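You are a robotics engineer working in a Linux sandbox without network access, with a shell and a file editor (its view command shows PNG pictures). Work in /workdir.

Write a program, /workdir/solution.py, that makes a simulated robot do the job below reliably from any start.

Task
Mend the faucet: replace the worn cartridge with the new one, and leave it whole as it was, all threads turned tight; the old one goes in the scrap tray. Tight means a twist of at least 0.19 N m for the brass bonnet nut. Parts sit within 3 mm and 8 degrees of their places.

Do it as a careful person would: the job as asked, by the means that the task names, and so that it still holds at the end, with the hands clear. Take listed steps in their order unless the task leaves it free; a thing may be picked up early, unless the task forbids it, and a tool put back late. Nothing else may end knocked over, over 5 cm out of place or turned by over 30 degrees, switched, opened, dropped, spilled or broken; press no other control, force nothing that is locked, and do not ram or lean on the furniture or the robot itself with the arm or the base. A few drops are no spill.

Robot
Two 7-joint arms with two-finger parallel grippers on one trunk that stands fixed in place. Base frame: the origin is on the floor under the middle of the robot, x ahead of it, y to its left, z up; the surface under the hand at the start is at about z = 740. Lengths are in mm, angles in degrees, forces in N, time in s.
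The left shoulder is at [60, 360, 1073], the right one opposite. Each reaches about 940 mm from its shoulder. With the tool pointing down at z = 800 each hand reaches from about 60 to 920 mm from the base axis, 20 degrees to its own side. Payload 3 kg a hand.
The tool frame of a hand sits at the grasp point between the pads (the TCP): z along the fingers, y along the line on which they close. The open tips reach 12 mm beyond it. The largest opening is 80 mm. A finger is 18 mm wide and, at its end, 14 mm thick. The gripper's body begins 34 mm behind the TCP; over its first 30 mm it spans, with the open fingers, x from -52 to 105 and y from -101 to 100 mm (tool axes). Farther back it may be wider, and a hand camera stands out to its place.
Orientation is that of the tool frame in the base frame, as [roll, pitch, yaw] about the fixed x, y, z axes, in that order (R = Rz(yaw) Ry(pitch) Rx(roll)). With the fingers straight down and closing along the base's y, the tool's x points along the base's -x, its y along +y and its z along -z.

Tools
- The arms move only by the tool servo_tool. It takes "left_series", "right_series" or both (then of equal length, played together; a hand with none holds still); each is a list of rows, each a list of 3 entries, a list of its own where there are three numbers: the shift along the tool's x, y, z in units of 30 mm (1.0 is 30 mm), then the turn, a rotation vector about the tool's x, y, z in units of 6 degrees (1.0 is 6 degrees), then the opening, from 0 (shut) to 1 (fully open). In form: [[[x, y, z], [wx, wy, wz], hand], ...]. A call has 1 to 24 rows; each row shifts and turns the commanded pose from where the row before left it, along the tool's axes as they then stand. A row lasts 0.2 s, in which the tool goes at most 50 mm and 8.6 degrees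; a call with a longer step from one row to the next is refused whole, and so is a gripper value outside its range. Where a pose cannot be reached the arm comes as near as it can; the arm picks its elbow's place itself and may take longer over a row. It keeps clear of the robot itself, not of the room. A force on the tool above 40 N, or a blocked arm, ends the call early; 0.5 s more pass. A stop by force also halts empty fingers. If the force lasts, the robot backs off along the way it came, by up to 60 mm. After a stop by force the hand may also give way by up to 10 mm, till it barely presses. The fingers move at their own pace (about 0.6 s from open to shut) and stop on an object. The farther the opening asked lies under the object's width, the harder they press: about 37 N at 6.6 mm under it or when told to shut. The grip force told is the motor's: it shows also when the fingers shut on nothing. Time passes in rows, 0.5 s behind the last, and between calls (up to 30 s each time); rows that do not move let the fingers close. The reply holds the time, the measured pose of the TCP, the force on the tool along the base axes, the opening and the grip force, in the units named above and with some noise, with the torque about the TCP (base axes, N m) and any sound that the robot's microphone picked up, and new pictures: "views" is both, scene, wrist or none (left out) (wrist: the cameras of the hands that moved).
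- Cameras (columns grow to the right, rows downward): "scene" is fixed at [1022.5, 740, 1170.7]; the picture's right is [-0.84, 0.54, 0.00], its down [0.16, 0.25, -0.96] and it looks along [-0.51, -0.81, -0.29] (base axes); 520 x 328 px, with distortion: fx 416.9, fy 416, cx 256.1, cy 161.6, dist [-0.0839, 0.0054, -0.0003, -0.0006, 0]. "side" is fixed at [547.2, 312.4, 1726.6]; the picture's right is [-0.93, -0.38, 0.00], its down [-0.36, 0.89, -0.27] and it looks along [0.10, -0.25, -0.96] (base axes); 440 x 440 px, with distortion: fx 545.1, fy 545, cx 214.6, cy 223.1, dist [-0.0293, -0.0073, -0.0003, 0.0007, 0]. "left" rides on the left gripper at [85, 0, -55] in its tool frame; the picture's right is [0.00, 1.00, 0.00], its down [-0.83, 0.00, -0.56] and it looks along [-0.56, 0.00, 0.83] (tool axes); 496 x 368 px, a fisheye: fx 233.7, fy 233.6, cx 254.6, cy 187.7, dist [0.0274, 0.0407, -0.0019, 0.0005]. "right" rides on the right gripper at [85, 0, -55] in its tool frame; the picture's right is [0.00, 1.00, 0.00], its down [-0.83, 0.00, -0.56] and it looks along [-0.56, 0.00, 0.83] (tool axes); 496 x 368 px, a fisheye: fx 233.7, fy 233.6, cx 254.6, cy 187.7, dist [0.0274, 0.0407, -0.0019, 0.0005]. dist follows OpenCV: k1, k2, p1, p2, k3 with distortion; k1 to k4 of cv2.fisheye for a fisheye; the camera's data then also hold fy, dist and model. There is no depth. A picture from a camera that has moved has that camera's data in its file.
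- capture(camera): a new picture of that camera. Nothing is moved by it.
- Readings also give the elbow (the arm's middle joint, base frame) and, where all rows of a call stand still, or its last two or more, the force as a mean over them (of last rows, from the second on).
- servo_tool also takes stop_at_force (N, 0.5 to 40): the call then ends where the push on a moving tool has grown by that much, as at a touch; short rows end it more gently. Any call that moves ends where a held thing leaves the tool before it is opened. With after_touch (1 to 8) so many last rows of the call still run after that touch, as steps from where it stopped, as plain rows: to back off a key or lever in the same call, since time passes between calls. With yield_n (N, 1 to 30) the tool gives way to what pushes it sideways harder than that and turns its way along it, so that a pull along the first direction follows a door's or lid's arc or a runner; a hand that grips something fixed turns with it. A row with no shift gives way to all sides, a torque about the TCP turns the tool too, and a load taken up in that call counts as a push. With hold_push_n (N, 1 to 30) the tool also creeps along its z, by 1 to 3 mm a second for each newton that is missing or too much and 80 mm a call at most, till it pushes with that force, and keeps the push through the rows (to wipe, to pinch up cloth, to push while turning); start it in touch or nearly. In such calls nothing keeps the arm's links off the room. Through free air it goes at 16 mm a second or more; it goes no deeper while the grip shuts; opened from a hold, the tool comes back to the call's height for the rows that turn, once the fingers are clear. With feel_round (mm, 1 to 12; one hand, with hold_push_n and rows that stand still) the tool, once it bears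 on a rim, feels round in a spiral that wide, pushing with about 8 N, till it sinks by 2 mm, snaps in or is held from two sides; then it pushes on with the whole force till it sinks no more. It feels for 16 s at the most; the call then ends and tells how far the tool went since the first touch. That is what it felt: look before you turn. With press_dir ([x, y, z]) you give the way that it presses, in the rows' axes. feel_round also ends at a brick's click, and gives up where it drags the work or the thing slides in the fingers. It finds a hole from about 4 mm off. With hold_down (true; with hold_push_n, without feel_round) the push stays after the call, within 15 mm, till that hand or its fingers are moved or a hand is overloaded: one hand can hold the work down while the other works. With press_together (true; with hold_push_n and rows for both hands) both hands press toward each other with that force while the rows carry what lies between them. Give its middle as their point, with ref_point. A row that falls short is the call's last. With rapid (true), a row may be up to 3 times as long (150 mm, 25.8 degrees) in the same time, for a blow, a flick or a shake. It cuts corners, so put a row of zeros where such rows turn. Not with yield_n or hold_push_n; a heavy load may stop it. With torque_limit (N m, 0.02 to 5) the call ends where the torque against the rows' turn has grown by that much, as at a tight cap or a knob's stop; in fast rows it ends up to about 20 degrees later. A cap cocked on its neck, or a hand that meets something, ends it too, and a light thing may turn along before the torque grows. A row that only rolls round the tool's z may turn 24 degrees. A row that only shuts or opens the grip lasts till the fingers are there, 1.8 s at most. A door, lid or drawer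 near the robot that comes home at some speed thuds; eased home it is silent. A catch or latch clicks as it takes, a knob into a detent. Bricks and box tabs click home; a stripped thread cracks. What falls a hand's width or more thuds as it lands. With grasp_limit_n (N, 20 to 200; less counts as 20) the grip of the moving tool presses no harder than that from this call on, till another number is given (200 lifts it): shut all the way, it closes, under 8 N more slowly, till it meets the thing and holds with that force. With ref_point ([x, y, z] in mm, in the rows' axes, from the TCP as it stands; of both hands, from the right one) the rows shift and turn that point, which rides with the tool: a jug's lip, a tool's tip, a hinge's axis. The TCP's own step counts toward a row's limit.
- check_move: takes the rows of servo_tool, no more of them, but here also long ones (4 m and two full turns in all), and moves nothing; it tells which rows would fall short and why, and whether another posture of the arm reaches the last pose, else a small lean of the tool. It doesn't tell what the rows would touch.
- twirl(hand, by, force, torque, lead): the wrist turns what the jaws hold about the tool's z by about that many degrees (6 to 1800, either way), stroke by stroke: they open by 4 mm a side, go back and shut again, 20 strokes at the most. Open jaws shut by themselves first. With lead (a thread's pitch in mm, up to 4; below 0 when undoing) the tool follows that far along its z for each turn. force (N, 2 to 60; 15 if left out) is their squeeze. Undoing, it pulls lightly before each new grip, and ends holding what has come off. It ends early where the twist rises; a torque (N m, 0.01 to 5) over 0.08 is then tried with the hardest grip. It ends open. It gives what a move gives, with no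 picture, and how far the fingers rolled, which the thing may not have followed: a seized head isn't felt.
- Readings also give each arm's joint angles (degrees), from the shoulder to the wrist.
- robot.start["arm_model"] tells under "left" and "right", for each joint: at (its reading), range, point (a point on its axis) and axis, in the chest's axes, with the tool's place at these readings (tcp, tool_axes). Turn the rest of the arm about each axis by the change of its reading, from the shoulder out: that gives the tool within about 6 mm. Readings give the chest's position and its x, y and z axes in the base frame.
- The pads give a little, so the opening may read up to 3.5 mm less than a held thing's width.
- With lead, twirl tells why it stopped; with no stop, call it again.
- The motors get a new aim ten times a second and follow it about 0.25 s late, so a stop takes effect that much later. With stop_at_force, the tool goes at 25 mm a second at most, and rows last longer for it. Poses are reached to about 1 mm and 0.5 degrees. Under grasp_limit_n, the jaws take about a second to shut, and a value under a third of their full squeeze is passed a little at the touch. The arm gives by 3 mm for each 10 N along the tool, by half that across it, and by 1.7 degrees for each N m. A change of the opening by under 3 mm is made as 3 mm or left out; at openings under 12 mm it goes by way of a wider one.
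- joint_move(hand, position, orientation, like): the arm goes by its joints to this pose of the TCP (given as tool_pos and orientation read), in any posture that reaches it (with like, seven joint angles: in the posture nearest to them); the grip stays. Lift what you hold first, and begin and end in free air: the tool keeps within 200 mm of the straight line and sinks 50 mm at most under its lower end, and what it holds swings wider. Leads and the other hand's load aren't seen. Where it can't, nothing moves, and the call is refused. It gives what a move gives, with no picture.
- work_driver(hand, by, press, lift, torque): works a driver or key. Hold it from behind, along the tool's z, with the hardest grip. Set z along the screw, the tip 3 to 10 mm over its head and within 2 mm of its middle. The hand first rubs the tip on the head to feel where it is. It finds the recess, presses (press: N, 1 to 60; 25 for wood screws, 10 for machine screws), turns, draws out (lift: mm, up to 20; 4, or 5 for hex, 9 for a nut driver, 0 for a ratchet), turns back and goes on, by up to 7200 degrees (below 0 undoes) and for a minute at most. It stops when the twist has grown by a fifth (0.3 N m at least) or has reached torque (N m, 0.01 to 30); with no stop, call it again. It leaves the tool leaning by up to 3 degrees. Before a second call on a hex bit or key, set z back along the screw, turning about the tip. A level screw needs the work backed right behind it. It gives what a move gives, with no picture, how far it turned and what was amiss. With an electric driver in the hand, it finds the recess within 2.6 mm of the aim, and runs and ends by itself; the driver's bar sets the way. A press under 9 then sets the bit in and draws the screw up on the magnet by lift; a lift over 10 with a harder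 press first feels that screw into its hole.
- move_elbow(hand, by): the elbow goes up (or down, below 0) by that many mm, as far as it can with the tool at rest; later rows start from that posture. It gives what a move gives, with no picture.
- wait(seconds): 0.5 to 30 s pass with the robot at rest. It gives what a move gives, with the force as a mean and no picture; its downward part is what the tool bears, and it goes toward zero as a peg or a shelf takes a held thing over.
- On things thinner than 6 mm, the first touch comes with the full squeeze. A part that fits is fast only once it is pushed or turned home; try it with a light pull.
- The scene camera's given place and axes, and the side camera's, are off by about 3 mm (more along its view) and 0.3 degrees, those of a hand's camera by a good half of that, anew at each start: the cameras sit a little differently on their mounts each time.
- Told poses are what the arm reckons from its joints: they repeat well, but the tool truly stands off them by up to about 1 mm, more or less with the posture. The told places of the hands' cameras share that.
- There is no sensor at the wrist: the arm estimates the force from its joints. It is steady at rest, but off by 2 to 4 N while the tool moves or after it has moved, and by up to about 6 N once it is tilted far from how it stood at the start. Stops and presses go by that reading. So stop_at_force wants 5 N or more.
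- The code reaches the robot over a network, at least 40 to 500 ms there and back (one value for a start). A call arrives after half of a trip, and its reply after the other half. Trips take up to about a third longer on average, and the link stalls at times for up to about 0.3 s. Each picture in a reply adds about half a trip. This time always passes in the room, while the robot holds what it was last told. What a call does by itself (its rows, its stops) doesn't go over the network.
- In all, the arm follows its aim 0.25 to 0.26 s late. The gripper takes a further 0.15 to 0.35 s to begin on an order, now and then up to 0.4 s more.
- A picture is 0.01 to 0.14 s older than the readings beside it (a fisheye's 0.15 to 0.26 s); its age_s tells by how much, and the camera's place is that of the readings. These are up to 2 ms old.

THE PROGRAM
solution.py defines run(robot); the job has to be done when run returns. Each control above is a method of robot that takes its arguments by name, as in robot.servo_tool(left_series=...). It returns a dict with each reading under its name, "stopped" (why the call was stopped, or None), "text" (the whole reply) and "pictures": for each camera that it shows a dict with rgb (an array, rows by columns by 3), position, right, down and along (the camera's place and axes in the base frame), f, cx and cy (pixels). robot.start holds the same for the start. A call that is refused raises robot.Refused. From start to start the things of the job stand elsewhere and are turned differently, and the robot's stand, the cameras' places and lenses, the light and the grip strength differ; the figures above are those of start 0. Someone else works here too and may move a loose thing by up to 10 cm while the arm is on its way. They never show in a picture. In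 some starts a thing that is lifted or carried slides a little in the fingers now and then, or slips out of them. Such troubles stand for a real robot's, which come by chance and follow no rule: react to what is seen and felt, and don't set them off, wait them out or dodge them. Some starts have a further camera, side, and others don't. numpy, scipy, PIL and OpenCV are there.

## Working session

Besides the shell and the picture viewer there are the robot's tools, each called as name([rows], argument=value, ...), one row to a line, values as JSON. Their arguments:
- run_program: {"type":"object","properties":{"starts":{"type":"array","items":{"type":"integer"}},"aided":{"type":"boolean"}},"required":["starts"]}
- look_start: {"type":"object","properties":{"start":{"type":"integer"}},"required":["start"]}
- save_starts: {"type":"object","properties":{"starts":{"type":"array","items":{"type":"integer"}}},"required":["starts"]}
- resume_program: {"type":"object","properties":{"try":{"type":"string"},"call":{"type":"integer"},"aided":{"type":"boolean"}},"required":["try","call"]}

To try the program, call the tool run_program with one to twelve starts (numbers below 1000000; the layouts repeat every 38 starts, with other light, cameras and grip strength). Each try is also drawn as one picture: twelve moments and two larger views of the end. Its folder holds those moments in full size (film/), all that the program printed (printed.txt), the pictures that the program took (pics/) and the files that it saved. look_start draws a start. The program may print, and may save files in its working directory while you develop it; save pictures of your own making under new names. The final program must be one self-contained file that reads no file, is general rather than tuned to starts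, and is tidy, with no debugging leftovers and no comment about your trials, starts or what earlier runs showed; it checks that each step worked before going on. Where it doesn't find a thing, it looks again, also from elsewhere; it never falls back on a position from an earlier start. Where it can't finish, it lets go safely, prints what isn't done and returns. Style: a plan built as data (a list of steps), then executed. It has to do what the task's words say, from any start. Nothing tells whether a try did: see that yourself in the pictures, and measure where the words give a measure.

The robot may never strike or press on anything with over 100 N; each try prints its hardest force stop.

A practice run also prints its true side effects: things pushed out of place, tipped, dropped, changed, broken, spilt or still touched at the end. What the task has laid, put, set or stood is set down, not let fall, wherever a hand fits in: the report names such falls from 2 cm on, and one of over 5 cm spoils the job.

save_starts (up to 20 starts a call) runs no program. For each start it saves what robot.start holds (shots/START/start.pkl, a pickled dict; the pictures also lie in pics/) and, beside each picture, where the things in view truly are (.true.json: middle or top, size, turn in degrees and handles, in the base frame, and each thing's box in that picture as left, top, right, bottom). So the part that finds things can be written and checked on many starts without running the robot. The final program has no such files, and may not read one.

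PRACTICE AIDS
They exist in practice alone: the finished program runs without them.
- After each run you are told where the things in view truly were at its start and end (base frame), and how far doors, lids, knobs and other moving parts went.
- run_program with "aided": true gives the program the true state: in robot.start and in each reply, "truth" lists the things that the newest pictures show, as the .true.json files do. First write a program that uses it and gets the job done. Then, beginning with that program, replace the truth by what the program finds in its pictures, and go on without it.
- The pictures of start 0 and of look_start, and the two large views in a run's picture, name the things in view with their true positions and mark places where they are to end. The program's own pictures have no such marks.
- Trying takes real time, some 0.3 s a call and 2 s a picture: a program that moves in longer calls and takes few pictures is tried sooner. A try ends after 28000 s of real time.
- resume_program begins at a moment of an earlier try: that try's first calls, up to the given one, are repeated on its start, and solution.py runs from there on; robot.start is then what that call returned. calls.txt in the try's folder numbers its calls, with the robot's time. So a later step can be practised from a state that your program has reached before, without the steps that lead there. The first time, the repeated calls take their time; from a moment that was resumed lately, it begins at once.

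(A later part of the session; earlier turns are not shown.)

run_program(starts=[1,2,7,10,11,15,17,19,20,27,28,31], aided=true)

```text
start 1: the program ran to its end; ended at 40 s after 22 calls; force stops 0; side effects: none; picture: runs/020_start1/film.png
truly, at the start (base frame, mm): new cartridge middle [675.0, -82.0, 777.0], turned 163.0 degrees; faucet lever middle [780.0, -70.0, 879.0], turned -90.0 degrees; chrome dome middle [780.0, -105.0, 834.0], turned -90.0 degrees; scrap tray top [734.0, 60.0, 744.0], turned -58.0 degrees; blue liner tile middle [650.0, 204.0, 748.0], turned 0.0 degrees; green tile middle [614.0, 267.0, 745.0], turned -90.0 degrees; patterned tile middle [693.0, 267.0, 745.0], turned 90.0 degrees; scrap tray middle [734.0, 60.0, 752.0], turned -58.0 degrees; green tile middle [614.0, 346.0, 745.0], turned -90.0 degrees; blue liner tile middle [785.0, 204.0, 748.0], turned 0.0 degrees; patterned tile middle [693.0, 346.0, 745.0], turned -90.0 degrees; long white tile middle [798.0, 267.0, 745.0], turned 0.0 degrees; long white tile middle [798.0, 346.0, 745.0], turned 0.0 degrees
truly, at the end (base frame, mm): new cartridge middle [675.0, -82.0, 777.0], turned 163.0 degrees; faucet lever middle [780.0, -70.0, 879.0], turned -90.0 degrees; chrome dome middle [780.0, -105.0, 834.0], turned -90.0 degrees; scrap tray top [734.0, 60.0, 744.0], turned -58.0 degrees; scrap tray middle [734.0, 60.0, 752.0], turned -58.0 degrees; faucet leaflet middle [1082.0, -47.0, 873.0], turned -104.0 degrees; blue liner tile middle [785.0, 204.0, 748.0], turned 0.0 degrees; blue liner tile middle [650.0, 204.0, 748.0], turned 0.0 degrees; green tile middle [614.0, 346.0, 745.0], turned -90.0 degrees; green tile middle [614.0, 267.0, 745.0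], turned -90.0 degrees; long white tile middle [798.0, 267.0, 745.0], turned 0.0 degrees
idle left cmd [ 400.1  360.  1120. ] 0.0 err [ 0.2 -0.5  0.2] -0.0 [-179.8    0.2 -180. ] [  8.3 -40.2  -7.  148.   -4.6  71.8   4.3] [ 0.  -1.  -0.9] None 3.1
survey right cmd [ 683.83   65.75 1050.  ] -43.1 err [-1.33  0.25 -0.2 ] 0.14 [-1.798e+02  1.000e-01  1.370e+02] [29.6 42.8  8.2 58.5 -5.8 79.3 79.7] [-0.9  0.3 -0.4] None 7.2
survey right cmd [ 713.99   17.8  1050.  ] 76.9 err [-0.69  0.3   0.1 ] 0.24 [ 179.8    0.  -102.9] [ 16.2  44.7  24.2  58.2 -16.8  80.3 -40.3] [-0.7  0.7 -0.6] None 11.8
survey right cmd [ 705.85   31.55 1050.  ] 196.9 err [-1.05  0.05  0.1 ] 0.14 [ 1.8e+02 -1.0e-01  1.7e+01] [   9.3   48.2   39.9   58.2  -28.9   82.2 -154.3] [ 0.2 -0.7  0.1] None 16.3
close right cmd [ 780. -105.  990.] 194.5 err [-0.6  0.2 -0.5] 0.1 [179.9   0.   14.6] [  -2.4   52.2   39.    60.4  -30.8   76.7 -162.8] [ 0.1 -0.9  0. ] None 19.9
close right cmd [ 780. -105.  935.] 109.5 err [-0.5  1.1 -0.5] -0.0 [-179.8    0.   -70.5] [  4.1  50.9  24.9  65.2 -20.7  67.7 -81. ] [-0.4 -0.5 -0.1] None 23.6
close right cmd [ 780. -105.  935.] 24.5 err [-0.7  0.8  0. ] -0.01 [ 1.798e+02 -1.000e-01 -1.555e+02] [ 11.4  49.1  13.   65.1 -10.4  67.   -0.4] [ 0.1 -0.9  0.1] None 27.4
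close right cmd [ 780. -105.  935.] -60.5 err [-0.6  0.7 -0.7] 0.19 [179.9  -0.2 119.7] [20.3 48.3 -1.3 65.6  1.3 66.  79.3] [ 0.7 -0.6 -0.9] None 31.2
close right cmd [ 780. -105.  935.] 64.5 err [-0.6  0.5  0.2] -0.1 [ 179.9    0.  -115.6] [  8.3  49.9  18.1  64.9 -14.8  67.5 -38.4] [-1.6 -0.1  0.2] None 36.0
close right cmd [ 780. -105.  990.] 154.5 err [-0.7  0.   0.1] 0.2 [-179.8    0.   -25.3] [   1.    49.9   31.9   61.   -24.5   75.  -125.2] [-0.8 -0.7 -1.2] None 39.9

start 2: the program ran to its end; ended at 42 s after 22 calls; force stops 0; side effects: none; picture: runs/020_start2/film.png
truly, at the start (base frame, mm): new cartridge middle [619.0, -100.0, 777.0], turned -120.0 degrees; faucet lever middle [679.0, 71.0, 879.0], turned -135.0 degrees; chrome dome middle [654.0, 46.0, 834.0], turned -135.0 degrees; scrap tray top [669.0, 176.0, 744.0], turned 16.0 degrees; scrap tray middle [669.0, 176.0, 752.0], turned 16.0 degrees; blue liner tile middle [781.0, 356.0, 748.0], turned -45.0 degrees; green tile middle [800.0, 426.0, 745.0], turned -135.0 degrees; blue liner tile middle [876.0, 261.0, 748.0], turned -45.0 degrees; patterned tile middle [856.0, 371.0, 745.0], turned 45.0 degrees; long white tile middle [930.0, 296.0, 745.0], turned -45.0 degrees; green tile middle [856.0, 482.0, 745.0], turned -135.0 degrees
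truly, at the end (base frame, mm): new cartridge middle [619.0, -100.0, 777.0], turned -120.0 degrees; faucet lever middle [679.0, 71.0, 879.0], turned -135.0 degrees; chrome dome middle [654.0, 46.0, 834.0], turned -135.0 degrees; scrap tray top [669.0, 176.0, 744.0], turned 16.0 degrees; faucet leaflet middle [839.0, -80.0, 873.0], turned -133.0 degrees; scrap tray middle [669.0, 176.0, 752.0], turned 16.0 degrees; blue liner tile middle [876.0, 261.0, 748.0], turned -45.0 degrees; blue liner tile middle [781.0, 356.0, 748.0], turned -45.0 degrees; long white tile middle [930.0, 296.0, 745.0], turned -45.0 degrees
idle right cmd [ 399.9 -360.  1120. ] 0.0 err [-0.4  0.  -0.8] 0.1 [ 1.798e+02  1.000e-01 -1.799e+02] [  3.6 -40.   -3.1 148.2  -2.   71.6   1.8] [ 0.9  1.  -0.6] None 2.8
survey left cmd [ 645.39  144.36 1050.  ] 57.9 err [ 0.41 -0.36  0.4 ] 0.11 [ 1.799e+02 -1.000e-01 -1.220e+02] [ 15.8  14.2   4.8 102.9  -1.2  63.   79.1] [-0.4  2.2  0.3] None 6.7
survey left cmd [ 647.63  204.94 1050.  ] -62.1 err [0.17 0.06 0.  ] 0.21 [-180.    -0.2  118.1] [  2.7  11.7  12.9 106.9  -3.1  62.  -45. ] [0.  1.6 1.6] None 11.6
survey left cmd [ 698.98  172.71 1050.  ] -182.1 err [ 0.22 -0.41  0.1 ] 0.11 [-1.799e+02 -1.000e-01 -2.000e+00] [  -5.4   23.6   26.    92.   -11.1   66.8 -159. ] [-1.5  1.1  1.2] None 16.3
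close left cmd [654.  46. 990.] -202.9 err [ 0.6 -0.3  0.2] 0.06 [-1.798e+02  1.000e-01 -2.280e+01] [   1.9   29.3   31.1   94.2  -16.9   61.2 -164.8] [0.6 1.4 0. ] None 20.8
close left cmd [654.  46. 935.] -117.9 err [ 0.3 -0.3 -0.1] -0.04 [ 1.798e+02 -1.000e-01  6.210e+01] [ 13.5  30.6  16.6  97.4 -10.6  53.3 -83.7] [0.6 0.7 2.4] None 24.7
close left cmd [654.  46. 935.] -32.9 err [ 0.1 -0.2  0.3] 0.06 [180.   -0.2 147.2] [25.1 29.7  3.1 97.2 -1.9 53.3 -3.8] [0.1 0.9 2.4] None 28.6
close left cmd [654.  46. 935.] 52.1 err [ 0.2 -0.4  0.3] 0.06 [ 179.9    0.  -127.8] [ 36.8  30.  -10.3  97.2   6.4  53.4  76.2] [-0.2  1.6  0.1] None 32.6
close left cmd [654.  46. 935.] -72.9 err [ 0.3 -0.2 -0.1] 0.16 [ 1.798e+02 -1.000e-01  1.073e+02] [ 20.4  29.9   8.6  97.4  -5.7  53.1 -41.3] [1.3 1.5 1.4] None 37.5
close left cmd [654.  46. 990.] -162.9 err [ 0.4 -0.3  0.6] 0.06 [ 1.799e+02 -1.000e-01  1.720e+01] [   7.2   27.8   24.5   94.7  -12.8   60.2 -127.2] [-0.7  2.5  0.9] None 41.7

start 7: the program ran to its end; ended at 40 s after 22 calls; force stops 0; side effects: none; picture: runs/020_start7/film.png
truly, at the start (base frame, mm): new cartridge middle [392.0, -486.0, 777.0], turned -120.0 degrees; faucet lever middle [531.0, -530.0, 879.0], turned -180.0 degrees; chrome dome middle [495.0, -530.0, 834.0], turned -180.0 degrees; scrap tray top [568.0, -404.0, 744.0], turned -152.0 degrees; scrap tray middle [568.0, -404.0, 752.0], turned -152.0 degrees
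truly, at the end (base frame, mm): new cartridge middle [392.0, -486.0, 777.0], turned -120.0 degrees; faucet lever middle [531.0, -530.0, 879.0], turned -180.0 degrees; chrome dome middle [495.0, -530.0, 834.0], turned -180.0 degrees; scrap tray top [568.0, -404.0, 744.0], turned -152.0 degrees; scrap tray middle [568.0, -404.0, 752.0], turned -152.0 degrees; faucet leaflet middle [600.0, -785.0, 873.0], turned 180.0 degrees; blue liner tile middle [804.0, -535.0, 748.0], turned -90.0 degrees; blue liner tile middle [804.0, -400.0, 748.0], turned -90.0 degrees; long white tile middle [867.0, -548.0, 745.0], turned -90.0 degrees
idle left cmd [ 400.1  359.9 1120. ] 0.0 err [ 0.3 -1.   0.5] -0.0 [180.   0. 180.] [ 29.2 -43.7 -23.8 147.2 -16.8  74.6  16.1] [ 2.3 -2.  -0.3] None 4.7
survey right cmd [ 556.19 -373.48 1050.  ] -80.5 err [-0.09  0.48  0.1 ] -0.05 [-179.9    0.    99.5] [-20.6  -7.8  18.6 130.3   3.   57.2  76.7] [-0.1 -1.2 -0.5] None 8.7
survey right cmd [ 535.01 -430.29 1050.  ] 39.5 err [-0.41  0.39  0.6 ] 0.15 [ 179.8    0.  -140.3] [-13.5 -10.2   5.  133.3   1.2  57.  -49. ] [-0.2  0.1 -0.3] None 12.8
survey right cmd [ 594.79 -420.23 1050.  ] 159.5 err [-0.39  0.43  0.1 ] -0.15 [ 1.798e+02  1.000e-01 -2.060e+01] [  -6.7   -0.4    0.4  122.2   -0.2   58.3 -165.7] [ 0.  -1.2 -2.5] None 17.0
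close right cmd [ 495. -530.  990.] 153.7 err [ 0.5 -0.1  0. ] 0.14 [179.9   0.  -26.2] [ -13.2   -7.4   -8.1  140.    -1.5   47.3 -173.9] [-0.1 -1.3 -0.9] None 21.4
close right cmd [ 495. -530.  935.] 68.7 err [-0.3  0.4  0.2] 0.04 [ 1.798e+02 -1.000e-01 -1.113e+02] [-16.1  -1.4  -5.2 142.7  -0.4  38.8 -89.6] [-0.3 -0.4 -1.2] None 24.8
close right cmd [ 495. -530.  935.] -16.3 err [0.2 0.  0. ] 0.14 [ 1.799e+02 -1.000e-01  1.638e+02] [-16.8  -1.3  -4.5 142.7   0.   38.7  -5.2] [-1.8 -2.1 -2.3] None 28.1
close right cmd [ 495. -530.  935.] -101.3 err [0.4 0.3 0.2] 0.04 [179.9   0.   78.7] [-1.760e+01 -1.300e+00 -3.700e+00  1.428e+02 -1.000e-01  3.850e+01
  8.010e+01] [ 0.1 -0.6 -1.9] None 31.5
close right cmd [ 495. -530.  935.] 23.7 err [ 0.3 -0.1  0.6] -0.06 [ 1.798e+02 -1.000e-01 -1.564e+02] [-15.3  -1.3  -6.  142.6   0.   38.9 -44.9] [-0.1 -0.8 -1.5] None 35.8
close right cmd [ 495. -530.  990.] 113.7 err [0.  0.1 0.5] -0.16 [179.9  -0.2 -66.5] [ -17.    -7.6   -4.3  140.2   -1.    47.2 -134.1] [-0.7 -0.5 -2.2] None 39.4

start 10: the program ran to its end; ended at 36 s after 22 calls; force stops 0; side effects: none; picture: runs/020_start10/film.png
truly, at the start (base frame, mm): new cartridge middle [544.0, -137.0, 777.0], turned 86.0 degrees; faucet lever middle [679.0, -70.0, 879.0], turned -135.0 degrees; chrome dome middle [654.0, -95.0, 834.0], turned -135.0 degrees; scrap tray top [790.0, 29.0, 744.0], turned -103.0 degrees
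truly, at the end (base frame, mm): new cartridge middle [544.0, -137.0, 777.0], turned 86.0 degrees; faucet lever middle [679.0, -70.0, 879.0], turned -135.0 degrees; chrome dome middle [654.0, -95.0, 834.0], turned -135.0 degrees; scrap tray top [790.0, 29.0, 744.0], turned -103.0 degrees; scrap tray middle [790.0, 29.0, 752.0], turned -103.0 degrees; faucet leaflet middle [977.0, -213.0, 873.0], turned -129.0 degrees; blue liner tile middle [876.0, 119.0, 748.0], turned -45.0 degrees; blue liner tile middle [781.0, 215.0, 748.0], turned -45.0 degrees; long white tile middle [930.0, 155.0, 745.0], turned -45.0 degrees
idle right cmd [ 400.2 -360.  1120. ] 0.0 err [ 0.4 -0.3 -0.1] -0.0 [-180.    0.  180.] [  1.7 -39.7  -1.4 148.   -0.9  71.7   0.8] [-0.8  0.2  0.3] None 2.9
survey left cmd [ 740.02   31.13 1050.  ] 51.6 err [0.28 0.17 0.1 ] 0.17 [ 180.     0.  -128.2] [24.5 42.7  2.2 58.3 -1.5 79.  78.2] [ 0.5 -0.3 -1.1] None 6.0
survey left cmd [ 762.6    82.63 1050.  ] -68.4 err [0.3  0.77 0.6 ] -0.03 [179.9  -0.2 111.6] [ 10.9  43.9  18.5  58.1 -13.2  79.8 -41.6] [ 0.2 -0.4  1.2] None 10.2
survey left cmd [ 756.62   67.94 1050.  ] -188.4 err [ 0.58 -0.04  0.  ] -0.13 [-1.8e+02 -1.0e-01 -8.5e+00] [   3.3   47.3   35.1   57.5  -25.2   81.6 -155.9] [-0.7 -0.1  0.1] None 14.3
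close left cmd [654. -95. 990.] -212.5 err [-0.3  0.   0. ] 0.06 [-1.799e+02 -1.000e-01 -3.240e+01] [  13.    48.1   39.2   67.8  -29.5   73.6 -161.8] [-0.5  1.7  0.7] None 17.9
close left cmd [654. -95. 935.] -127.5 err [ 0.3  0.  -0.3] -0.14 [-1.799e+02  1.000e-01  5.240e+01] [ 19.5  47.8  26.8  71.4 -21.4  65.7 -80.2] [ 0.1 -0.1  0.1] None 21.2
close left cmd [654. -95. 935.] -42.5 err [ 0.1  0.5 -0.5] -0.04 [-179.9    0.   137.5] [28.7 45.1 12.6 72.3 -9.8 63.6 -0.4] [ 0.  -1.7 -0.1] None 24.5
close left cmd [654. -95. 935.] 42.5 err [ 0.1 -0.2  0. ] 0.16 [ 180.     0.  -137.3] [38.7 44.5 -1.8 72.1  1.4 63.4 79.5] [ 0.4  0.4 -0.9] None 27.8
close left cmd [654. -95. 935.] -82.5 err [ 0.4  0.4 -0.1] 0.06 [180.    0.   97.6] [ 24.5  46.1  19.   71.9 -15.   64.4 -37.9] [ 1.7  1.2 -0.3] None 32.1
close left cmd [654. -95. 990.] -172.5 err [-0.2  0.4 -0.5] 0.16 [-179.8    0.2    7.7] [  16.    46.6   33.7   67.8  -24.9   72.8 -123.7] [ 0.3 -1.1 -0.3] None 35.6

start 11: the program ran to its end; ended at 38 s after 22 calls; force stops 0; side effects: none; picture: runs/020_start11/film.png
truly, at the start (base frame, mm): new cartridge middle [466.0, 35.0, 777.0], turned 142.0 degrees; faucet lever middle [530.0, -80.0, 879.0], turned -180.0 degrees; chrome dome middle [495.0, -80.0, 834.0], turned -180.0 degrees; scrap tray top [687.0, -52.0, 744.0], turned -168.0 degrees; faucet leaflet middle [665.0, -285.0, 873.0], turned 179.0 degrees; cover plate middle [786.0, -629.0, 869.0], turned 90.0 degrees; cover plate middle [786.0, -629.0, 863.0], turned 89.0 degrees
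truly, at the end (base frame, mm): new cartridge middle [466.0, 35.0, 777.0], turned 142.0 degrees; faucet lever middle [530.0, -80.0, 879.0], turned -180.0 degrees; chrome dome middle [495.0, -80.0, 834.0], turned -180.0 degrees; scrap tray top [687.0, -52.0, 744.0], turned -168.0 degrees; faucet leaflet middle [665.0, -285.0, 873.0], turned 179.0 degrees; scrap tray middle [687.0, -52.0, 752.0], turned -168.0 degrees; blue liner tile middle [804.0, -85.0, 748.0], turned -90.0 degrees; blue liner tile middle [804.0, 50.0, 748.0], turned -90.0 degrees; long white tile middle [867.0, -98.0, 745.0], turned -90.0 degrees
idle left cmd [ 399.8  359.9 1120. ] 0.0 err [-0.6 -0.8 -0.2] -0.0 [-179.9    0.2 -180. ] [  2.2 -40.1  -1.7 148.3  -1.1  71.6   1.2] [-2.8 -2.5 -0.1] None 2.9
survey right cmd [ 677.24  -27.41 1050.  ] -49.4 err [ 0.16 -0.89 -0.1 ] 0.05 [-179.9    0.   130.6] [19.7 29.2 11.  81.1 -5.7 70.4 80.8] [ 0.5 -0.8 -0.9] None 6.5
survey right cmd [ 688.35  -87.   1050.  ] 70.6 err [-0.25 -0.7  -0.5 ] -0.15 [ 179.9    0.2 -109.6] [  2.1  27.6  26.6  86.4 -12.6  69.  -39.8] [-0.3 -0.9 -0.6] None 10.7
survey right cmd [ 734.41  -47.59 1050.  ] 190.6 err [ 0.79 -0.21  0.4 ] 0.05 [179.9   0.   10.6] [   0.5   45.6   40.9   63.3  -28.4   80.5 -153.7] [ 0.2 -0.3 -0.4] None 15.1
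close right cmd [495. -80. 990.] 207.8 err [ 0.5 -0.1 -0.5] -0.07 [1.799e+02 1.000e-01 2.770e+01] [ -25.9    1.5   58.8  130.4   -1.8   49.  -173.7] [ 0.4 -0.2 -0.8] None 19.1
close right cmd [495. -80. 935.] 122.8 err [ 0.2  0.1 -0.5] 0.03 [179.8   0.  -57.2] [-17.8   9.9  50.5 132.6 -11.4  41.8 -81.9] [ 0.4 -0.3 -0.2] None 22.5
close right cmd [495. -80. 935.] 37.8 err [ 0.4 -0.1 -0.3] -0.27 [-179.9    0.  -142.5] [ -7.1   8.1  39.8 132.9  -8.   41.2   1. ] [ 0.9 -0.5 -0.5] None 25.9
close right cmd [495. -80. 935.] -47.2 err [ 0.2 -0.2 -0.7] -0.27 [-1.799e+02  1.000e-01  1.325e+02] [  1.6   7.3  31.1 132.9  -5.9  41.1  84.4] [ 0.6 -1.   0.4] None 29.4
close right cmd [495. -80. 935.] 77.8 err [ 0.3  0.1 -0.5] -0.17 [-1.799e+02 -1.000e-01 -1.024e+02] [-11.    8.6  43.8 132.8  -9.3  41.4 -38.2] [0.6 0.9 0.2] None 33.8
close right cmd [495. -80. 990.] 167.8 err [-0.3  0.1 -0.1] -0.27 [179.9   0.  -12.5] [ -16.4    1.    49.3  130.5   -1.2   48.9 -133.9] [ 1.6 -0.1 -1. ] None 37.4

start 15: the program ran to its end; ended at 36 s after 22 calls; force stops 0; side effects: none; picture: runs/020_start15/film.png
truly, at the start (base frame, mm): new cartridge middle [775.0, -217.0, 777.0], turned -51.0 degrees; faucet lever middle [714.0, -106.0, 879.0], turned -135.0 degrees; chrome dome middle [689.0, -131.0, 834.0], turned -135.0 degrees; scrap tray top [795.0, 61.0, 744.0], turned -103.0 degrees; scrap tray middle [795.0, 61.0, 752.0], turned -103.0 degrees; blue liner tile middle [816.0, 180.0, 748.0], turned -45.0 degrees
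truly, at the end (base frame, mm): new cartridge middle [775.0, -217.0, 777.0], turned -51.0 degrees; faucet lever middle [714.0, -106.0, 879.0], turned -135.0 degrees; chrome dome middle [689.0, -131.0, 834.0], turned -135.0 degrees; scrap tray top [795.0, 61.0, 744.0], turned -103.0 degrees; scrap tray middle [795.0, 61.0, 752.0], turned -103.0 degrees; faucet leaflet middle [1013.0, -255.0, 873.0], turned -133.0 degrees; blue liner tile middle [911.0, 84.0, 748.0], turned -45.0 degrees; blue liner tile middle [816.0, 180.0, 748.0], turned -45.0 degrees; long white tile middle [965.0, 119.0, 745.0], turned -45.0 degrees
idle left cmd [ 400.   359.9 1120. ] 0.0 err [-0.9 -0.1 -0.6] -0.0 [-179.8    0.2 -180. ] [  5.4 -40.2  -4.6 148.3  -2.9  71.7   2.8] [-1.7 -1.7  0.2] None 3.0
survey right cmd [ 697.8    44.18 1050.  ] -44.9 err [-0.7   0.32 -0.2 ] -0.17 [-179.9    0.   134.9] [25.2 43.1 12.2 58.6 -8.5 79.2 80.9] [ 0.1  0.1 -0.5] None 6.8
survey right cmd [ 724.55   -1.5  1050.  ] 75.1 err [-0.75 -0.3  -0.8 ] 0.03 [-1.798e+02 -1.000e-01 -1.049e+02] [ 12.5  45.1  27.6  58.7 -19.6  80.2 -38.8] [ 1.3 -1.5  0.3] None 10.9
survey right cmd [ 717.35   11.53 1050.  ] 195.1 err [-0.35  0.17 -0.3 ] 0.03 [180.    0.   15.1] [   5.2   50.3   45.4   57.3  -33.4   83.7 -152.8] [ 0.  -1.3  0.9] None 15.0
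close right cmd [ 689. -131.  990.] 195.0 err [-0.1 -0.2 -0.8] 0.09 [180.    0.   15.1] [ -20.8   35.7   50.1   94.4  -29.8   64.2 -157.6] [ 0.5 -1.7  0.6] None 17.9
close right cmd [ 689. -131.  935.] 110.0 err [ 0.2 -0.7  0.1] -0.11 [-180.     0.2  -70.1] [ -8.1  33.6  32.8  97.5 -21.3  55.2 -77.3] [ 0.9 -0.8 -0.4] None 21.3
close right cmd [ 689. -131.  935.] 25.0 err [ 0.2  0.2 -0.2] -0.11 [ 1.799e+02 -1.000e-01 -1.551e+02] [  4.6  30.5  17.7  97.8 -11.   53.5   1.7] [ 1.9 -2.  -0.4] None 24.6
close right cmd [ 689. -131.  935.] -60.0 err [ 0.2 -0.5 -0.2] -0.11 [-1.799e+02 -1.000e-01  1.199e+02] [15.5 29.3  5.1 98.  -3.  53.  81.9] [ 0.5 -2.1  0.2] None 27.9
close right cmd [ 689. -131.  935.] 65.0 err [-0.6 -0.3 -0.3] 0.09 [ 1.800e+02 -1.000e-01 -1.149e+02] [ -1.3  31.5  24.7  97.9 -15.8  54.  -35.5] [-0.3 -1.2  0.1] None 32.2
close right cmd [ 689. -131.  990.] 155.0 err [-0.6  0.1  0. ] 0.09 [179.8  -0.3 -24.9] [ -15.2   32.2   42.6   94.9  -24.3   62.4 -120.6] [ 1.  -2.4 -1.4] None 35.7

start 17: the program ran to its end; ended at 39 s after 22 calls; force stops 0; side effects: none; picture: runs/020_start17/film.png
truly, at the start (base frame, mm): new cartridge middle [690.0, -110.0, 777.0], turned -105.0 degrees; faucet lever middle [780.0, 30.0, 879.0], turned -90.0 degrees; chrome dome middle [780.0, -5.0, 834.0], turned -90.0 degrees; scrap tray top [664.0, 90.0, 744.0], turned -74.0 degrees; blue liner tile middle [650.0, 304.0, 748.0], turned 0.0 degrees; green tile middle [614.0, 367.0, 745.0], turned -90.0 degrees; patterned tile middle [693.0, 367.0, 745.0], turned 90.0 degrees; green tile middle [614.0, 446.0, 745.0], turned -90.0 degrees; scrap tray middle [664.0, 90.0, 752.0], turned -74.0 degrees; patterned tile middle [693.0, 446.0, 745.0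], turned -90.0 degrees; blue liner tile middle [785.0, 304.0, 748.0], turned 0.0 degrees; long white tile middle [798.0, 367.0, 745.0], turned 0.0 degrees
truly, at the end (base frame, mm): new cartridge middle [690.0, -110.0, 777.0], turned -105.0 degrees; faucet lever middle [780.0, 30.0, 879.0], turned -90.0 degrees; chrome dome middle [780.0, -5.0, 834.0], turned -90.0 degrees; scrap tray top [664.0, 90.0, 744.0], turned -74.0 degrees; scrap tray middle [664.0, 90.0, 752.0], turned -74.0 degrees; faucet leaflet middle [985.0, 93.0, 873.0], turned -92.0 degrees; blue liner tile middle [785.0, 304.0, 748.0], turned 0.0 degrees; blue liner tile middle [650.0, 304.0, 748.0], turned 0.0 degrees; green tile middle [614.0, 367.0, 745.0], turned -90.0 degrees; green tile middle [614.0, 446.0, 745.0], turned -90.0 degrees
idle left cmd [ 400.  360. 1120.] -0.1 err [-0.3  0.4  0.1] 0.1 [-179.8    0.2  180. ] [  0.9 -40.1  -0.9 148.2  -0.4  71.6   0.3] [-1.  -0.1 -0.6] None 2.9
survey right cmd [ 642.92  100.18 1050.  ] -39.3 err [-0.42  0.02 -0.6 ] 0.22 [-179.9    0.   140.9] [32.7 39.   8.7 65.  -5.7 76.5 80. ] [ 1.6 -0.3  0.4] None 7.1
survey right cmd [ 664.33   43.46 1050.  ] 80.7 err [ 0.27 -0.26 -0.2 ] 0.12 [-179.8    0.   -99.2] [ 16.1  36.8  25.6  71.9 -15.7  74.5 -39.4] [0.3 0.7 0.5] None 11.5
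survey right cmd [ 678.45   73.34 1050.  ] 200.7 err [-0.15 -0.14 -0.2 ] 0.02 [ 1.80e+02 -1.00e-01  2.07e+01] [  12.8   48.6   40.7   57.8  -29.6   82.6 -154.2] [0.1 0.4 0.4] None 15.9
close right cmd [768.24 -10.8  990.  ] 201.2 err [ 0.06 -0.2  -0.4 ] -0.05 [-179.9    0.    21.2] [  11.8   60.9   35.8   41.7  -30.9   83.7 -166.4] [ 1.6 -0.5 -1. ] None 19.1
close right cmd [775.16  -7.39 935.  ] 116.2 err [-0.06 -0.11 -0.2 ] 0.05 [179.8  -0.2 -63.7] [ 16.5  63.8  24.2  40.8 -22.2  78.6 -83.8] [0.4 0.1 0.9] None 22.7
close right cmd [775.16  -7.39 935.  ] 31.2 err [0.64 0.19 0.3 ] -0.05 [-179.9    0.2 -148.8] [ 18.6  62.4  18.2  42.2 -16.6  77.1  -0.2] [ 0.5 -0.4  0.2] None 26.3
close right cmd [775.16  -7.39 935.  ] -53.8 err [ 0.64 -0.01 -0.2 ] -0.05 [-1.800e+02  1.000e-01  1.262e+02] [23.5 61.7  6.6 42.  -6.1 76.6 81.8] [-0.4 -0.2 -0.3] None 29.9
close right cmd [775.16  -7.39 935.  ] 71.2 err [ 0.24 -0.61 -0.4 ] -0.05 [-1.799e+02  1.000e-01 -1.088e+02] [ 17.4  62.5  20.7  42.7 -18.9  77.  -39.5] [0.9 0.7 1.1] None 34.5
close right cmd [768.24 -10.8  990.  ] 161.2 err [ 0.06 -0.4  -0.3 ] -0.15 [-1.798e+02 -1.000e-01 -1.890e+01] [  13.4   59.6   30.8   42.5  -26.4   82.5 -127.2] [0.2 0.3 0.1] None 38.4

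start 19: the program ran to its end; ended at 45 s after 22 calls; force stops 0; side effects: none; picture: runs/020_start19/film.png
truly, at the start (base frame, mm): new cartridge middle [766.0, 123.0, 777.0], turned 154.0 degrees; faucet lever middle [644.0, 36.0, 879.0], turned -135.0 degrees; chrome dome middle [619.0, 11.0, 834.0], turned -135.0 degrees; scrap tray top [650.0, 183.0, 744.0], turned -142.0 degrees; scrap tray middle [650.0, 183.0, 752.0], turned -142.0 degrees; blue liner tile middle [745.0, 321.0, 748.0], turned -45.0 degrees; green tile middle [764.0, 391.0, 745.0], turned -135.0 degrees; blue liner tile middle [841.0, 226.0, 748.0], turned -45.0 degrees; patterned tile middle [820.0, 335.0, 745.0], turned 45.0 degrees; faucet leaflet middle [845.0, -126.0, 873.0], turned -129.0 degrees
truly, at the end (base frame, mm): new cartridge middle [766.0, 123.0, 777.0], turned 154.0 degrees; faucet lever middle [644.0, 36.0, 879.0], turned -135.0 degrees; chrome dome middle [619.0, 11.0, 834.0], turned -135.0 degrees; scrap tray top [650.0, 183.0, 744.0], turned -142.0 degrees; scrap tray middle [650.0, 183.0, 752.0], turned -142.0 degrees; faucet leaflet middle [845.0, -126.0, 873.0], turned -129.0 degrees; blue liner tile middle [841.0, 226.0, 748.0], turned -45.0 degrees; blue liner tile middle [745.0, 321.0, 748.0], turned -45.0 degrees; long white tile middle [894.0, 261.0, 745.0], turned -45.0 degrees
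idle right cmd [ 400.  -359.8 1120. ] 0.0 err [0.  0.2 0. ] 0.1 [ 1.798e+02  1.000e-01 -1.799e+02] [  3.  -39.9  -2.5 148.   -1.5  71.7   1.5] [ 1.1 -0.6 -0.6] None 2.9
survey left cmd [ 639.85  156.08 1050.  ] 58.8 err [ 0.25 -0.08  0.2 ] 0.14 [ 180.    -0.2 -121.1] [ 13.1  12.6   6.7 105.3  -1.4  62.3  79.2] [-0.8  0.2 -0.2] None 7.0
survey left cmd [ 641.16  216.68 1050.  ] -61.2 err [ 0.04  0.32 -0.1 ] 0.04 [1.798e+02 1.000e-01 1.188e+02] [  1.1   9.9  13.4 109.4  -2.7  60.8 -45.6] [ 0.1 -1.8 -0.2] None 11.9
survey left cmd [ 692.99  185.24 1050.  ] -181.2 err [-0.09 -0.14  0.4 ] 0.14 [-179.8    0.    -1.1] [  -6.3   21.7   25.4   94.5  -10.2   66.1 -159.4] [-1.9 -0.7  0.4] None 16.9
close left cmd [619.  11. 990.] -207.0 err [ 0.6 -0.1  0.4] 0.09 [-1.799e+02  1.000e-01 -2.690e+01] [   3.7   27.4   32.9   97.7  -16.9   60.  -164.6] [-0.2 -0.5 -0.3] None 21.6
close left cmd [619.  11. 935.] -122.0 err [ 0.2 -0.5  0.5] -0.01 [-179.9    0.2   58. ] [ 15.5  28.8  18.6 100.6 -10.9  52.5 -83.3] [-0.7 -0.6  0.1] None 25.8
close left cmd [619.  11. 935.] -37.0 err [ 0.2 -0.6  0.5] 0.09 [180.   -0.2 143.1] [ 27.3  27.6   5.3 100.6  -3.1  52.1  -3. ] [-0.2  0.5 -0.8] None 29.9
close left cmd [619.  11. 935.] 48.0 err [ 0.6 -0.2  0.7] -0.01 [ 1.799e+02 -1.000e-01 -1.320e+02] [ 38.9  27.7  -7.8 100.6   4.7  52.1  77. ] [-0.3 -0.4 -0.1] None 34.2
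close left cmd [619.  11. 935.] -77.0 err [ 0.6 -0.5  0.5] 0.19 [180.    0.  103.2] [ 22.2  27.9  11.1 100.7  -6.5  51.9 -40.8] [-0.9 -1.   0.2] None 39.4
close left cmd [619.  11. 990.] -167.0 err [-0.1  0.   0.4] 0.39 [-179.9   -0.2   13.4] [   9.1   25.8   26.5   98.2  -13.3   59.1 -126.4] [-0.4 -0.6 -0.7] None 43.8

start 20: the program ran to its end; ended at 36 s after 22 calls; force stops 0; side effects: none; picture: runs/020_start20/film.png
truly, at the start (base frame, mm): new cartridge middle [750.0, 11.0, 777.0], turned 42.0 degrees; faucet lever middle [780.0, -70.0, 879.0], turned -90.0 degrees; chrome dome middle [780.0, -105.0, 834.0], turned -90.0 degrees; scrap tray top [638.0, 17.0, 744.0], turned -55.0 degrees; blue liner tile middle [650.0, 204.0, 748.0], turned 0.0 degrees; green tile middle [614.0, 267.0, 745.0], turned -90.0 degrees; patterned tile middle [693.0, 267.0, 745.0], turned 90.0 degrees; scrap tray middle [638.0, 17.0, 752.0], turned -55.0 degrees; green tile middle [614.0, 346.0, 745.0], turned -90.0 degrees; blue liner tile middle [785.0, 204.0, 748.0], turned 0.0 degrees; patterned tile middle [693.0, 346.0, 745.0], turned -90.0 degrees; long white tile middle [798.0, 267.0, 745.0], turned 0.0 degrees; long white tile middle [798.0, 346.0, 745.0], turned 0.0 degrees
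truly, at the end (base frame, mm): new cartridge middle [750.0, 11.0, 777.0], turned 42.0 degrees; faucet lever middle [780.0, -70.0, 879.0], turned -90.0 degrees; chrome dome middle [780.0, -105.0, 834.0], turned -90.0 degrees; scrap tray top [638.0, 17.0, 744.0], turned -55.0 degrees; scrap tray middle [638.0, 17.0, 752.0], turned -55.0 degrees; faucet leaflet middle [1086.0, -11.0, 873.0], turned -85.0 degrees; blue liner tile middle [785.0, 204.0, 748.0], turned 0.0 degrees; blue liner tile middle [650.0, 204.0, 748.0], turned 0.0 degrees; green tile middle [614.0, 346.0, 745.0], turned -90.0 degrees; green tile middle [614.0, 267.0, 745.0], turned -90.0 degrees; long white tile middle [798.0, 267.0, 745.0], turned 0.0 degrees
idle left cmd [ 400.   360.1 1120. ] -0.1 err [ 1.   0.  -0.4] 0.0 [-180.     0.   179.9] [  5.  -39.6  -4.2 147.8  -2.8  71.8   2.6] [ 0.9 -0.4 -0.1] None 4.1
survey right cmd [ 613.95   41.38 1050.  ] -41.9 err [-0.35  0.72 -0.5 ] -0.09 [ 1.798e+02 -1.000e-01  1.380e+02] [21.8 26.  17.5 87.  -8.1 68.  82.6] [-0.6  0.4 -0.6] None 7.4
survey right cmd [ 632.77  -16.25 1050.  ] 78.1 err [-0.07  0.15 -0.2 ] 0.11 [ 180.     0.  -101.8] [  4.1  25.3  32.5  91.2 -14.4  67.6 -38.6] [-0.3  0.8 -0.1] None 11.5
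survey right cmd [ 673.27   28.87 1050.  ] 198.1 err [0.43 0.33 0.5 ] -0.19 [ 1.798e+02 -1.000e-01  1.790e+01] [   1.5   43.7   48.1   70.5  -31.8   78.8 -150.6] [-0.1  0.   0.6] None 15.6
close right cmd [ 780. -105.  990.] 194.5 err [ 0.1 -0.2 -0.4] 0.1 [1.799e+02 1.000e-01 1.460e+01] [  -3.6   53.3   41.7   59.8  -33.1   77.5 -162.1] [-0.5 -0.7 -0.4] None 18.7
close right cmd [ 780. -105.  935.] 109.5 err [0.1 0.  0. ] -0.1 [ 1.80e+02  1.00e-01 -7.06e+01] [  1.2  52.5  30.   64.4 -25.   69.2 -79.3] [-0.7 -0.1 -0.1] None 22.0
close right cmd [ 780. -105.  935.] 24.5 err [ 0.5 -0.1  0. ] -0.3 [-179.8    0.  -155.8] [  9.7  49.6  15.7  64.9 -13.1  67.2   1. ] [-0.7 -0.6  1.1] None 25.3
close right cmd [ 780. -105.  935.] -60.5 err [ 0.2  0.3 -0.2] -0.2 [-179.9    0.   119.3] [17.1 48.6  3.8 65.1 -3.1 66.5 81.5] [-0.8 -0.1 -0.6] None 28.6
close right cmd [ 780. -105.  935.] 64.5 err [ 0.2  0.4 -0.5] -0.3 [ 1.799e+02 -1.000e-01 -1.158e+02] [  5.7  50.9  22.5  64.5 -18.6  68.1 -36.7] [0.7 0.5 0.6] None 32.8
close right cmd [ 780. -105.  990.] 154.5 err [-0.1  0.1  0.5] -0.2 [-179.9    0.   -25.7] [  -1.9   51.8   37.9   60.3  -29.7   76.5 -123. ] [-1.3  1.8 -0.5] None 36.3

start 27: the program ran to its end; ended at 38 s after 22 calls; force stops 0; side effects: none; picture: runs/020_start27/film.png
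truly, at the start (base frame, mm): new cartridge middle [654.0, -226.0, 777.0], turned 28.0 degrees; faucet lever middle [714.0, -35.0, 879.0], turned -135.0 degrees; chrome dome middle [689.0, -60.0, 834.0], turned -135.0 degrees; scrap tray top [644.0, 58.0, 744.0], turned -149.0 degrees; scrap tray middle [644.0, 58.0, 752.0], turned -149.0 degrees; blue liner tile middle [816.0, 250.0, 748.0], turned -45.0 degrees; green tile middle [835.0, 320.0, 745.0], turned -135.0 degrees
truly, at the end (base frame, mm): new cartridge middle [654.0, -226.0, 777.0], turned 28.0 degrees; faucet lever middle [714.0, -35.0, 879.0], turned -135.0 degrees; chrome dome middle [689.0, -60.0, 834.0], turned -135.0 degrees; scrap tray top [644.0, 58.0, 744.0], turned -149.0 degrees; scrap tray middle [644.0, 58.0, 752.0], turned -149.0 degrees; faucet leaflet middle [942.0, -232.0, 873.0], turned -126.0 degrees; blue liner tile middle [911.0, 155.0, 748.0], turned -45.0 degrees; blue liner tile middle [816.0, 250.0, 748.0], turned -45.0 degrees; long white tile middle [965.0, 190.0, 745.0], turned -45.0 degrees
idle left cmd [ 399.8  359.9 1120. ] -0.0 err [ 0.4 -0.6  0. ] 0.0 [-179.9    0.   180. ] [  4.3 -39.8  -3.6 147.9  -2.3  71.8   2.3] [-0.8  0.7  0.6] None 3.9
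survey right cmd [ 625.2    76.51 1050.  ] -40.0 err [-0.6  -0.01 -0.7 ] -0.16 [179.8   0.  139.8] [ 24.3  32.4  18.2  77.2 -10.1  71.8  83.1] [0.2 0.  0.8] None 7.8
survey right cmd [ 645.9    19.54 1050.  ] 80.0 err [ 0.1  -0.24 -0.1 ] 0.24 [-1.799e+02  1.000e-01 -9.980e+01] [  6.7  32.2  34.5  82.  -18.6  71.4 -37.2] [-0.8 -0.6  0.5] None 12.0
survey right cmd [ 683.85   65.23 1050.  ] 200.0 err [-0.25 -0.33  0.1 ] -0.06 [ 1.80e+02 -1.00e-01  1.99e+01] [   8.7   51.3   48.5   57.3  -36.    84.4 -151.9] [-0.1 -0.3 -0.7] None 16.2
close right cmd [689. -60. 990.] 200.5 err [-0.5 -0.2  0.2] -0.1 [-180.    -0.2   20.4] [ -13.7   42.4   52.5   86.2  -35.1   68.7 -156. ] [-0.1  0.1  1.2] None 19.2
close right cmd [689. -60. 935.] 115.5 err [-0.3  0.2  0.1] 0.1 [179.9   0.3 -64.4] [ -4.   40.2  37.1  89.2 -26.5  59.8 -75.5] [-0.2  0.4  1.1] None 22.6
close right cmd [689. -60. 935.] 30.5 err [-0.1  0.5 -0.3] 0.0 [ 180.     0.  -149.5] [  8.   36.   21.6  89.9 -14.9  57.1   3.5] [0.7 0.6 1.1] None 26.2
close right cmd [689. -60. 935.] -54.5 err [ 0.  -0.1  0. ] 0.2 [ 1.798e+02 -1.000e-01  1.257e+02] [18.9 34.   7.9 90.5 -5.2 55.6 82.7] [-1.  -0.6 -0.3] None 29.6
close right cmd [689. -60. 935.] 70.5 err [-0.4  0.1  0.4] -0.1 [-180.     0.  -109.6] [  1.9  37.6  29.4  89.7 -20.7  58.1 -33.3] [-0.3 -0.3 -1. ] None 34.0
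close right cmd [689. -60. 990.] 160.5 err [ 0.1 -0.3  0.1] -0.1 [180.    0.  -19.6] [  -8.8   38.9   44.9   86.3  -28.9   66.8 -119.1] [-0.4 -0.5 -0.8] None 37.6

start 28: the program ran to its end; ended at 40 s after 22 calls; force stops 0; side effects: none; picture: runs/020_start28/film.png
truly, at the start (base frame, mm): new cartridge middle [553.0, -105.0, 777.0], turned 48.0 degrees; faucet lever middle [714.0, -35.0, 879.0], turned -135.0 degrees; chrome dome middle [689.0, -60.0, 834.0], turned -135.0 degrees; scrap tray top [786.0, 134.0, 744.0], turned -154.0 degrees; blue liner tile middle [816.0, 250.0, 748.0], turned -45.0 degrees; scrap tray middle [786.0, 134.0, 752.0], turned -154.0 degrees; green tile middle [835.0, 320.0, 745.0], turned -135.0 degrees
truly, at the end (base frame, mm): new cartridge middle [553.0, -105.0, 777.0], turned 48.0 degrees; faucet lever middle [714.0, -35.0, 879.0], turned -135.0 degrees; chrome dome middle [689.0, -60.0, 834.0], turned -135.0 degrees; scrap tray top [786.0, 134.0, 744.0], turned -154.0 degrees; scrap tray middle [786.0, 134.0, 752.0], turned -154.0 degrees; faucet leaflet middle [982.0, -228.0, 873.0], turned -136.0 degrees; blue liner tile middle [911.0, 155.0, 748.0], turned -45.0 degrees; blue liner tile middle [816.0, 250.0, 748.0], turned -45.0 degrees; long white tile middle [965.0, 190.0, 745.0], turned -45.0 degrees
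idle right cmd [ 400. -360. 1120.] 0.0 err [-0.2  0.7 -1. ] 0.0 [ 179.9    0.2 -180. ] [  2.4 -40.   -2.  148.3  -1.3  71.5   1.3] [ 1.2  0.3 -1.2] None 2.8
survey left cmd [ 771.5   108.29 1050.  ] 58.1 err [ 0.5  -0.19  0.  ] 0.12 [ 1.799e+02  1.000e-01 -1.218e+02] [18.9 42.6  0.9 58.5 -0.7 79.  78. ] [-0.3 -1.2  1.3] None 6.5
survey left cmd [ 773.52  168.88 1050.  ] -61.9 err [ 0.48  0.02 -0.6 ] -0.09 [ 1.797e+02 -1.000e-01  1.180e+02] [  3.5  38.8  17.7  66.8 -11.6  75.9 -41.7] [ 0.7 -0.7  0.5] None 10.9
survey left cmd [ 785.02  148.49 1050.  ] -181.9 err [ 0.48  0.31 -0.8 ] 0.12 [-180.     0.    -1.8] [  -2.7   47.    34.    57.6  -24.4   81.5 -156. ] [-0.4 -1.6 -0.4] None 15.4
close left cmd [689. -60. 990.] -208.7 err [ 0.5  0.5 -0.4] 0.23 [-179.9    0.   -28.5] [  10.1   50.7   40.1   63.7  -31.1   75.5 -161.8] [ 1.4 -0.4  0.2] None 19.6
close left cmd [689. -60. 935.] -123.7 err [0.5 0.  0. ] 0.03 [-1.798e+02 -1.000e-01  5.630e+01] [ 17.2  49.7  25.8  67.6 -21.2  67.4 -80.6] [ 0.  -0.4  1.4] None 23.3
close left cmd [689. -60. 935.] -38.7 err [ 0.9  0.  -0.2] 0.13 [-1.798e+02  1.000e-01  1.414e+02] [25.8 47.2 11.9 68.5 -9.3 65.1 -0.7] [-0.4 -0.9 -0.9] None 26.9
close left cmd [689. -60. 935.] 46.3 err [ 0.9  0.  -0.7] 0.23 [ 179.9    0.  -133.5] [35.3 46.8 -2.4 68.4  1.9 65.  79.4] [0.5 0.2 0.3] None 30.6
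close left cmd [689. -60. 935.] -78.7 err [ 0.4 -0.1  0. ] 0.13 [179.8  -0.2 101.4] [ 22.1  48.   17.9  68.3 -14.7  65.9 -38.2] [ 0.1 -1.3  1.2] None 35.3
close left cmd [689. -60. 990.] -168.7 err [ 0.3 -0.2  0.5] 0.13 [-1.799e+02 -1.000e-01  1.140e+01] [  14.2   48.3   32.3   64.1  -24.6   74.  -124.3] [-0.4 -0.2 -0.8] None 39.2

start 31: the program ran to its end; ended at 48 s after 22 calls; force stops 0; side effects: none; picture: runs/020_start31/film.png
truly, at the start (base frame, mm): new cartridge middle [683.0, 71.0, 777.0], turned 124.0 degrees; faucet lever middle [679.0, -70.0, 879.0], turned -135.0 degrees; chrome dome middle [654.0, -95.0, 834.0], turned -135.0 degrees; scrap tray top [798.0, 58.0, 744.0], turned -146.0 degrees; blue liner tile middle [781.0, 215.0, 748.0], turned -45.0 degrees; scrap tray middle [798.0, 58.0, 752.0], turned -146.0 degrees; green tile middle [800.0, 285.0, 745.0], turned -135.0 degrees
truly, at the end (base frame, mm): new cartridge middle [683.0, 71.0, 777.0], turned 124.0 degrees; faucet lever middle [679.0, -70.0, 879.0], turned -135.0 degrees; chrome dome middle [654.0, -95.0, 834.0], turned -135.0 degrees; scrap tray top [798.0, 58.0, 744.0], turned -146.0 degrees; faucet leaflet middle [917.0, -196.0, 873.0], turned -127.0 degrees; scrap tray middle [798.0, 58.0, 752.0], turned -146.0 degrees; blue liner tile middle [876.0, 119.0, 748.0], turned -45.0 degrees; blue liner tile middle [781.0, 215.0, 748.0], turned -45.0 degrees; long white tile middle [930.0, 155.0, 745.0], turned -45.0 degrees
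idle right cmd [ 400.1 -359.9 1120. ] -0.1 err [ 0.7  0.2 -0.9] -0.0 [-1.799e+02  1.000e-01  1.799e+02] [ -1.2 -39.6   1.1 148.    0.7  71.6  -0.5] [ 0.2 -1.1 -0.1] None 3.9
survey left cmd [ 749.34   51.52 1050.  ] 53.3 err [-0.14  0.48 -0.4 ] 0.11 [-1.798e+02 -1.000e-01 -1.266e+02] [23.9 42.3  0.3 59.1  0.  78.5 77.5] [ 1.3  2.1 -0.9] None 7.9
survey left cmd [ 770.15  103.01 1050.  ] -66.7 err [-0.15  0.79  0.1 ] 0.21 [-179.9    0.   113.5] [ 10.1  43.6  16.8  58.3 -11.6  79.6 -42. ] [ 1.1  1.1 -0.4] None 13.1
survey left cmd [ 764.67   88.35 1050.  ] -186.7 err [ 0.63  0.65 -0.6 ] 0.01 [-1.799e+02 -1.000e-01 -6.700e+00] [   2.4   46.8   33.4   57.7  -24.    81.4 -156.2] [-1.3  0.1  0. ] None 18.3
close left cmd [654. -95. 990.] -212.5 err [-0.1  0.4 -0.2] 0.06 [-179.8    0.   -32.4] [  13.5   47.7   38.1   67.9  -28.6   73.4 -162.2] [0.6 1.5 0.5] None 23.6
close left cmd [654. -95. 935.] -127.5 err [-0.2  0.5  0.4] -0.04 [-1.799e+02  1.000e-01  5.250e+01] [ 21.4  46.9  23.7  71.8 -18.8  65.2 -81.3] [ 3.1  0.9 -1.2] None 28.0
close left cmd [654. -95. 935.] -42.5 err [0.1 0.  0.4] 0.26 [-1.798e+02 -1.000e-01  1.378e+02] [30.8 45.   9.7 71.9 -7.4 63.9 -1.3] [ 1.6 -0.4 -1.1] None 32.3
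close left cmd [654. -95. 935.] 42.5 err [0.2 0.5 0.3] 0.16 [-180.    -0.2 -137.3] [40.4 44.5 -4.4 72.3  3.7 63.4 78.3] [ 1.3 -0.8 -0.5] None 36.7
close left cmd [654. -95. 935.] -82.5 err [-0.4  0.3  0.2] 0.16 [-179.9    0.    97.7] [ 26.1  45.6  16.6  72.1 -13.   64.2 -38.7] [ 2.6  0.4 -0.5] None 42.0
close left cmd [654. -95. 990.] -172.5 err [0.4 0.6 0.4] 0.26 [-180.     0.     7.8] [  17.2   45.8   31.5   68.1  -23.2   72.2 -124.4] [ 2.6 -0.6 -1.2] None 46.5
```

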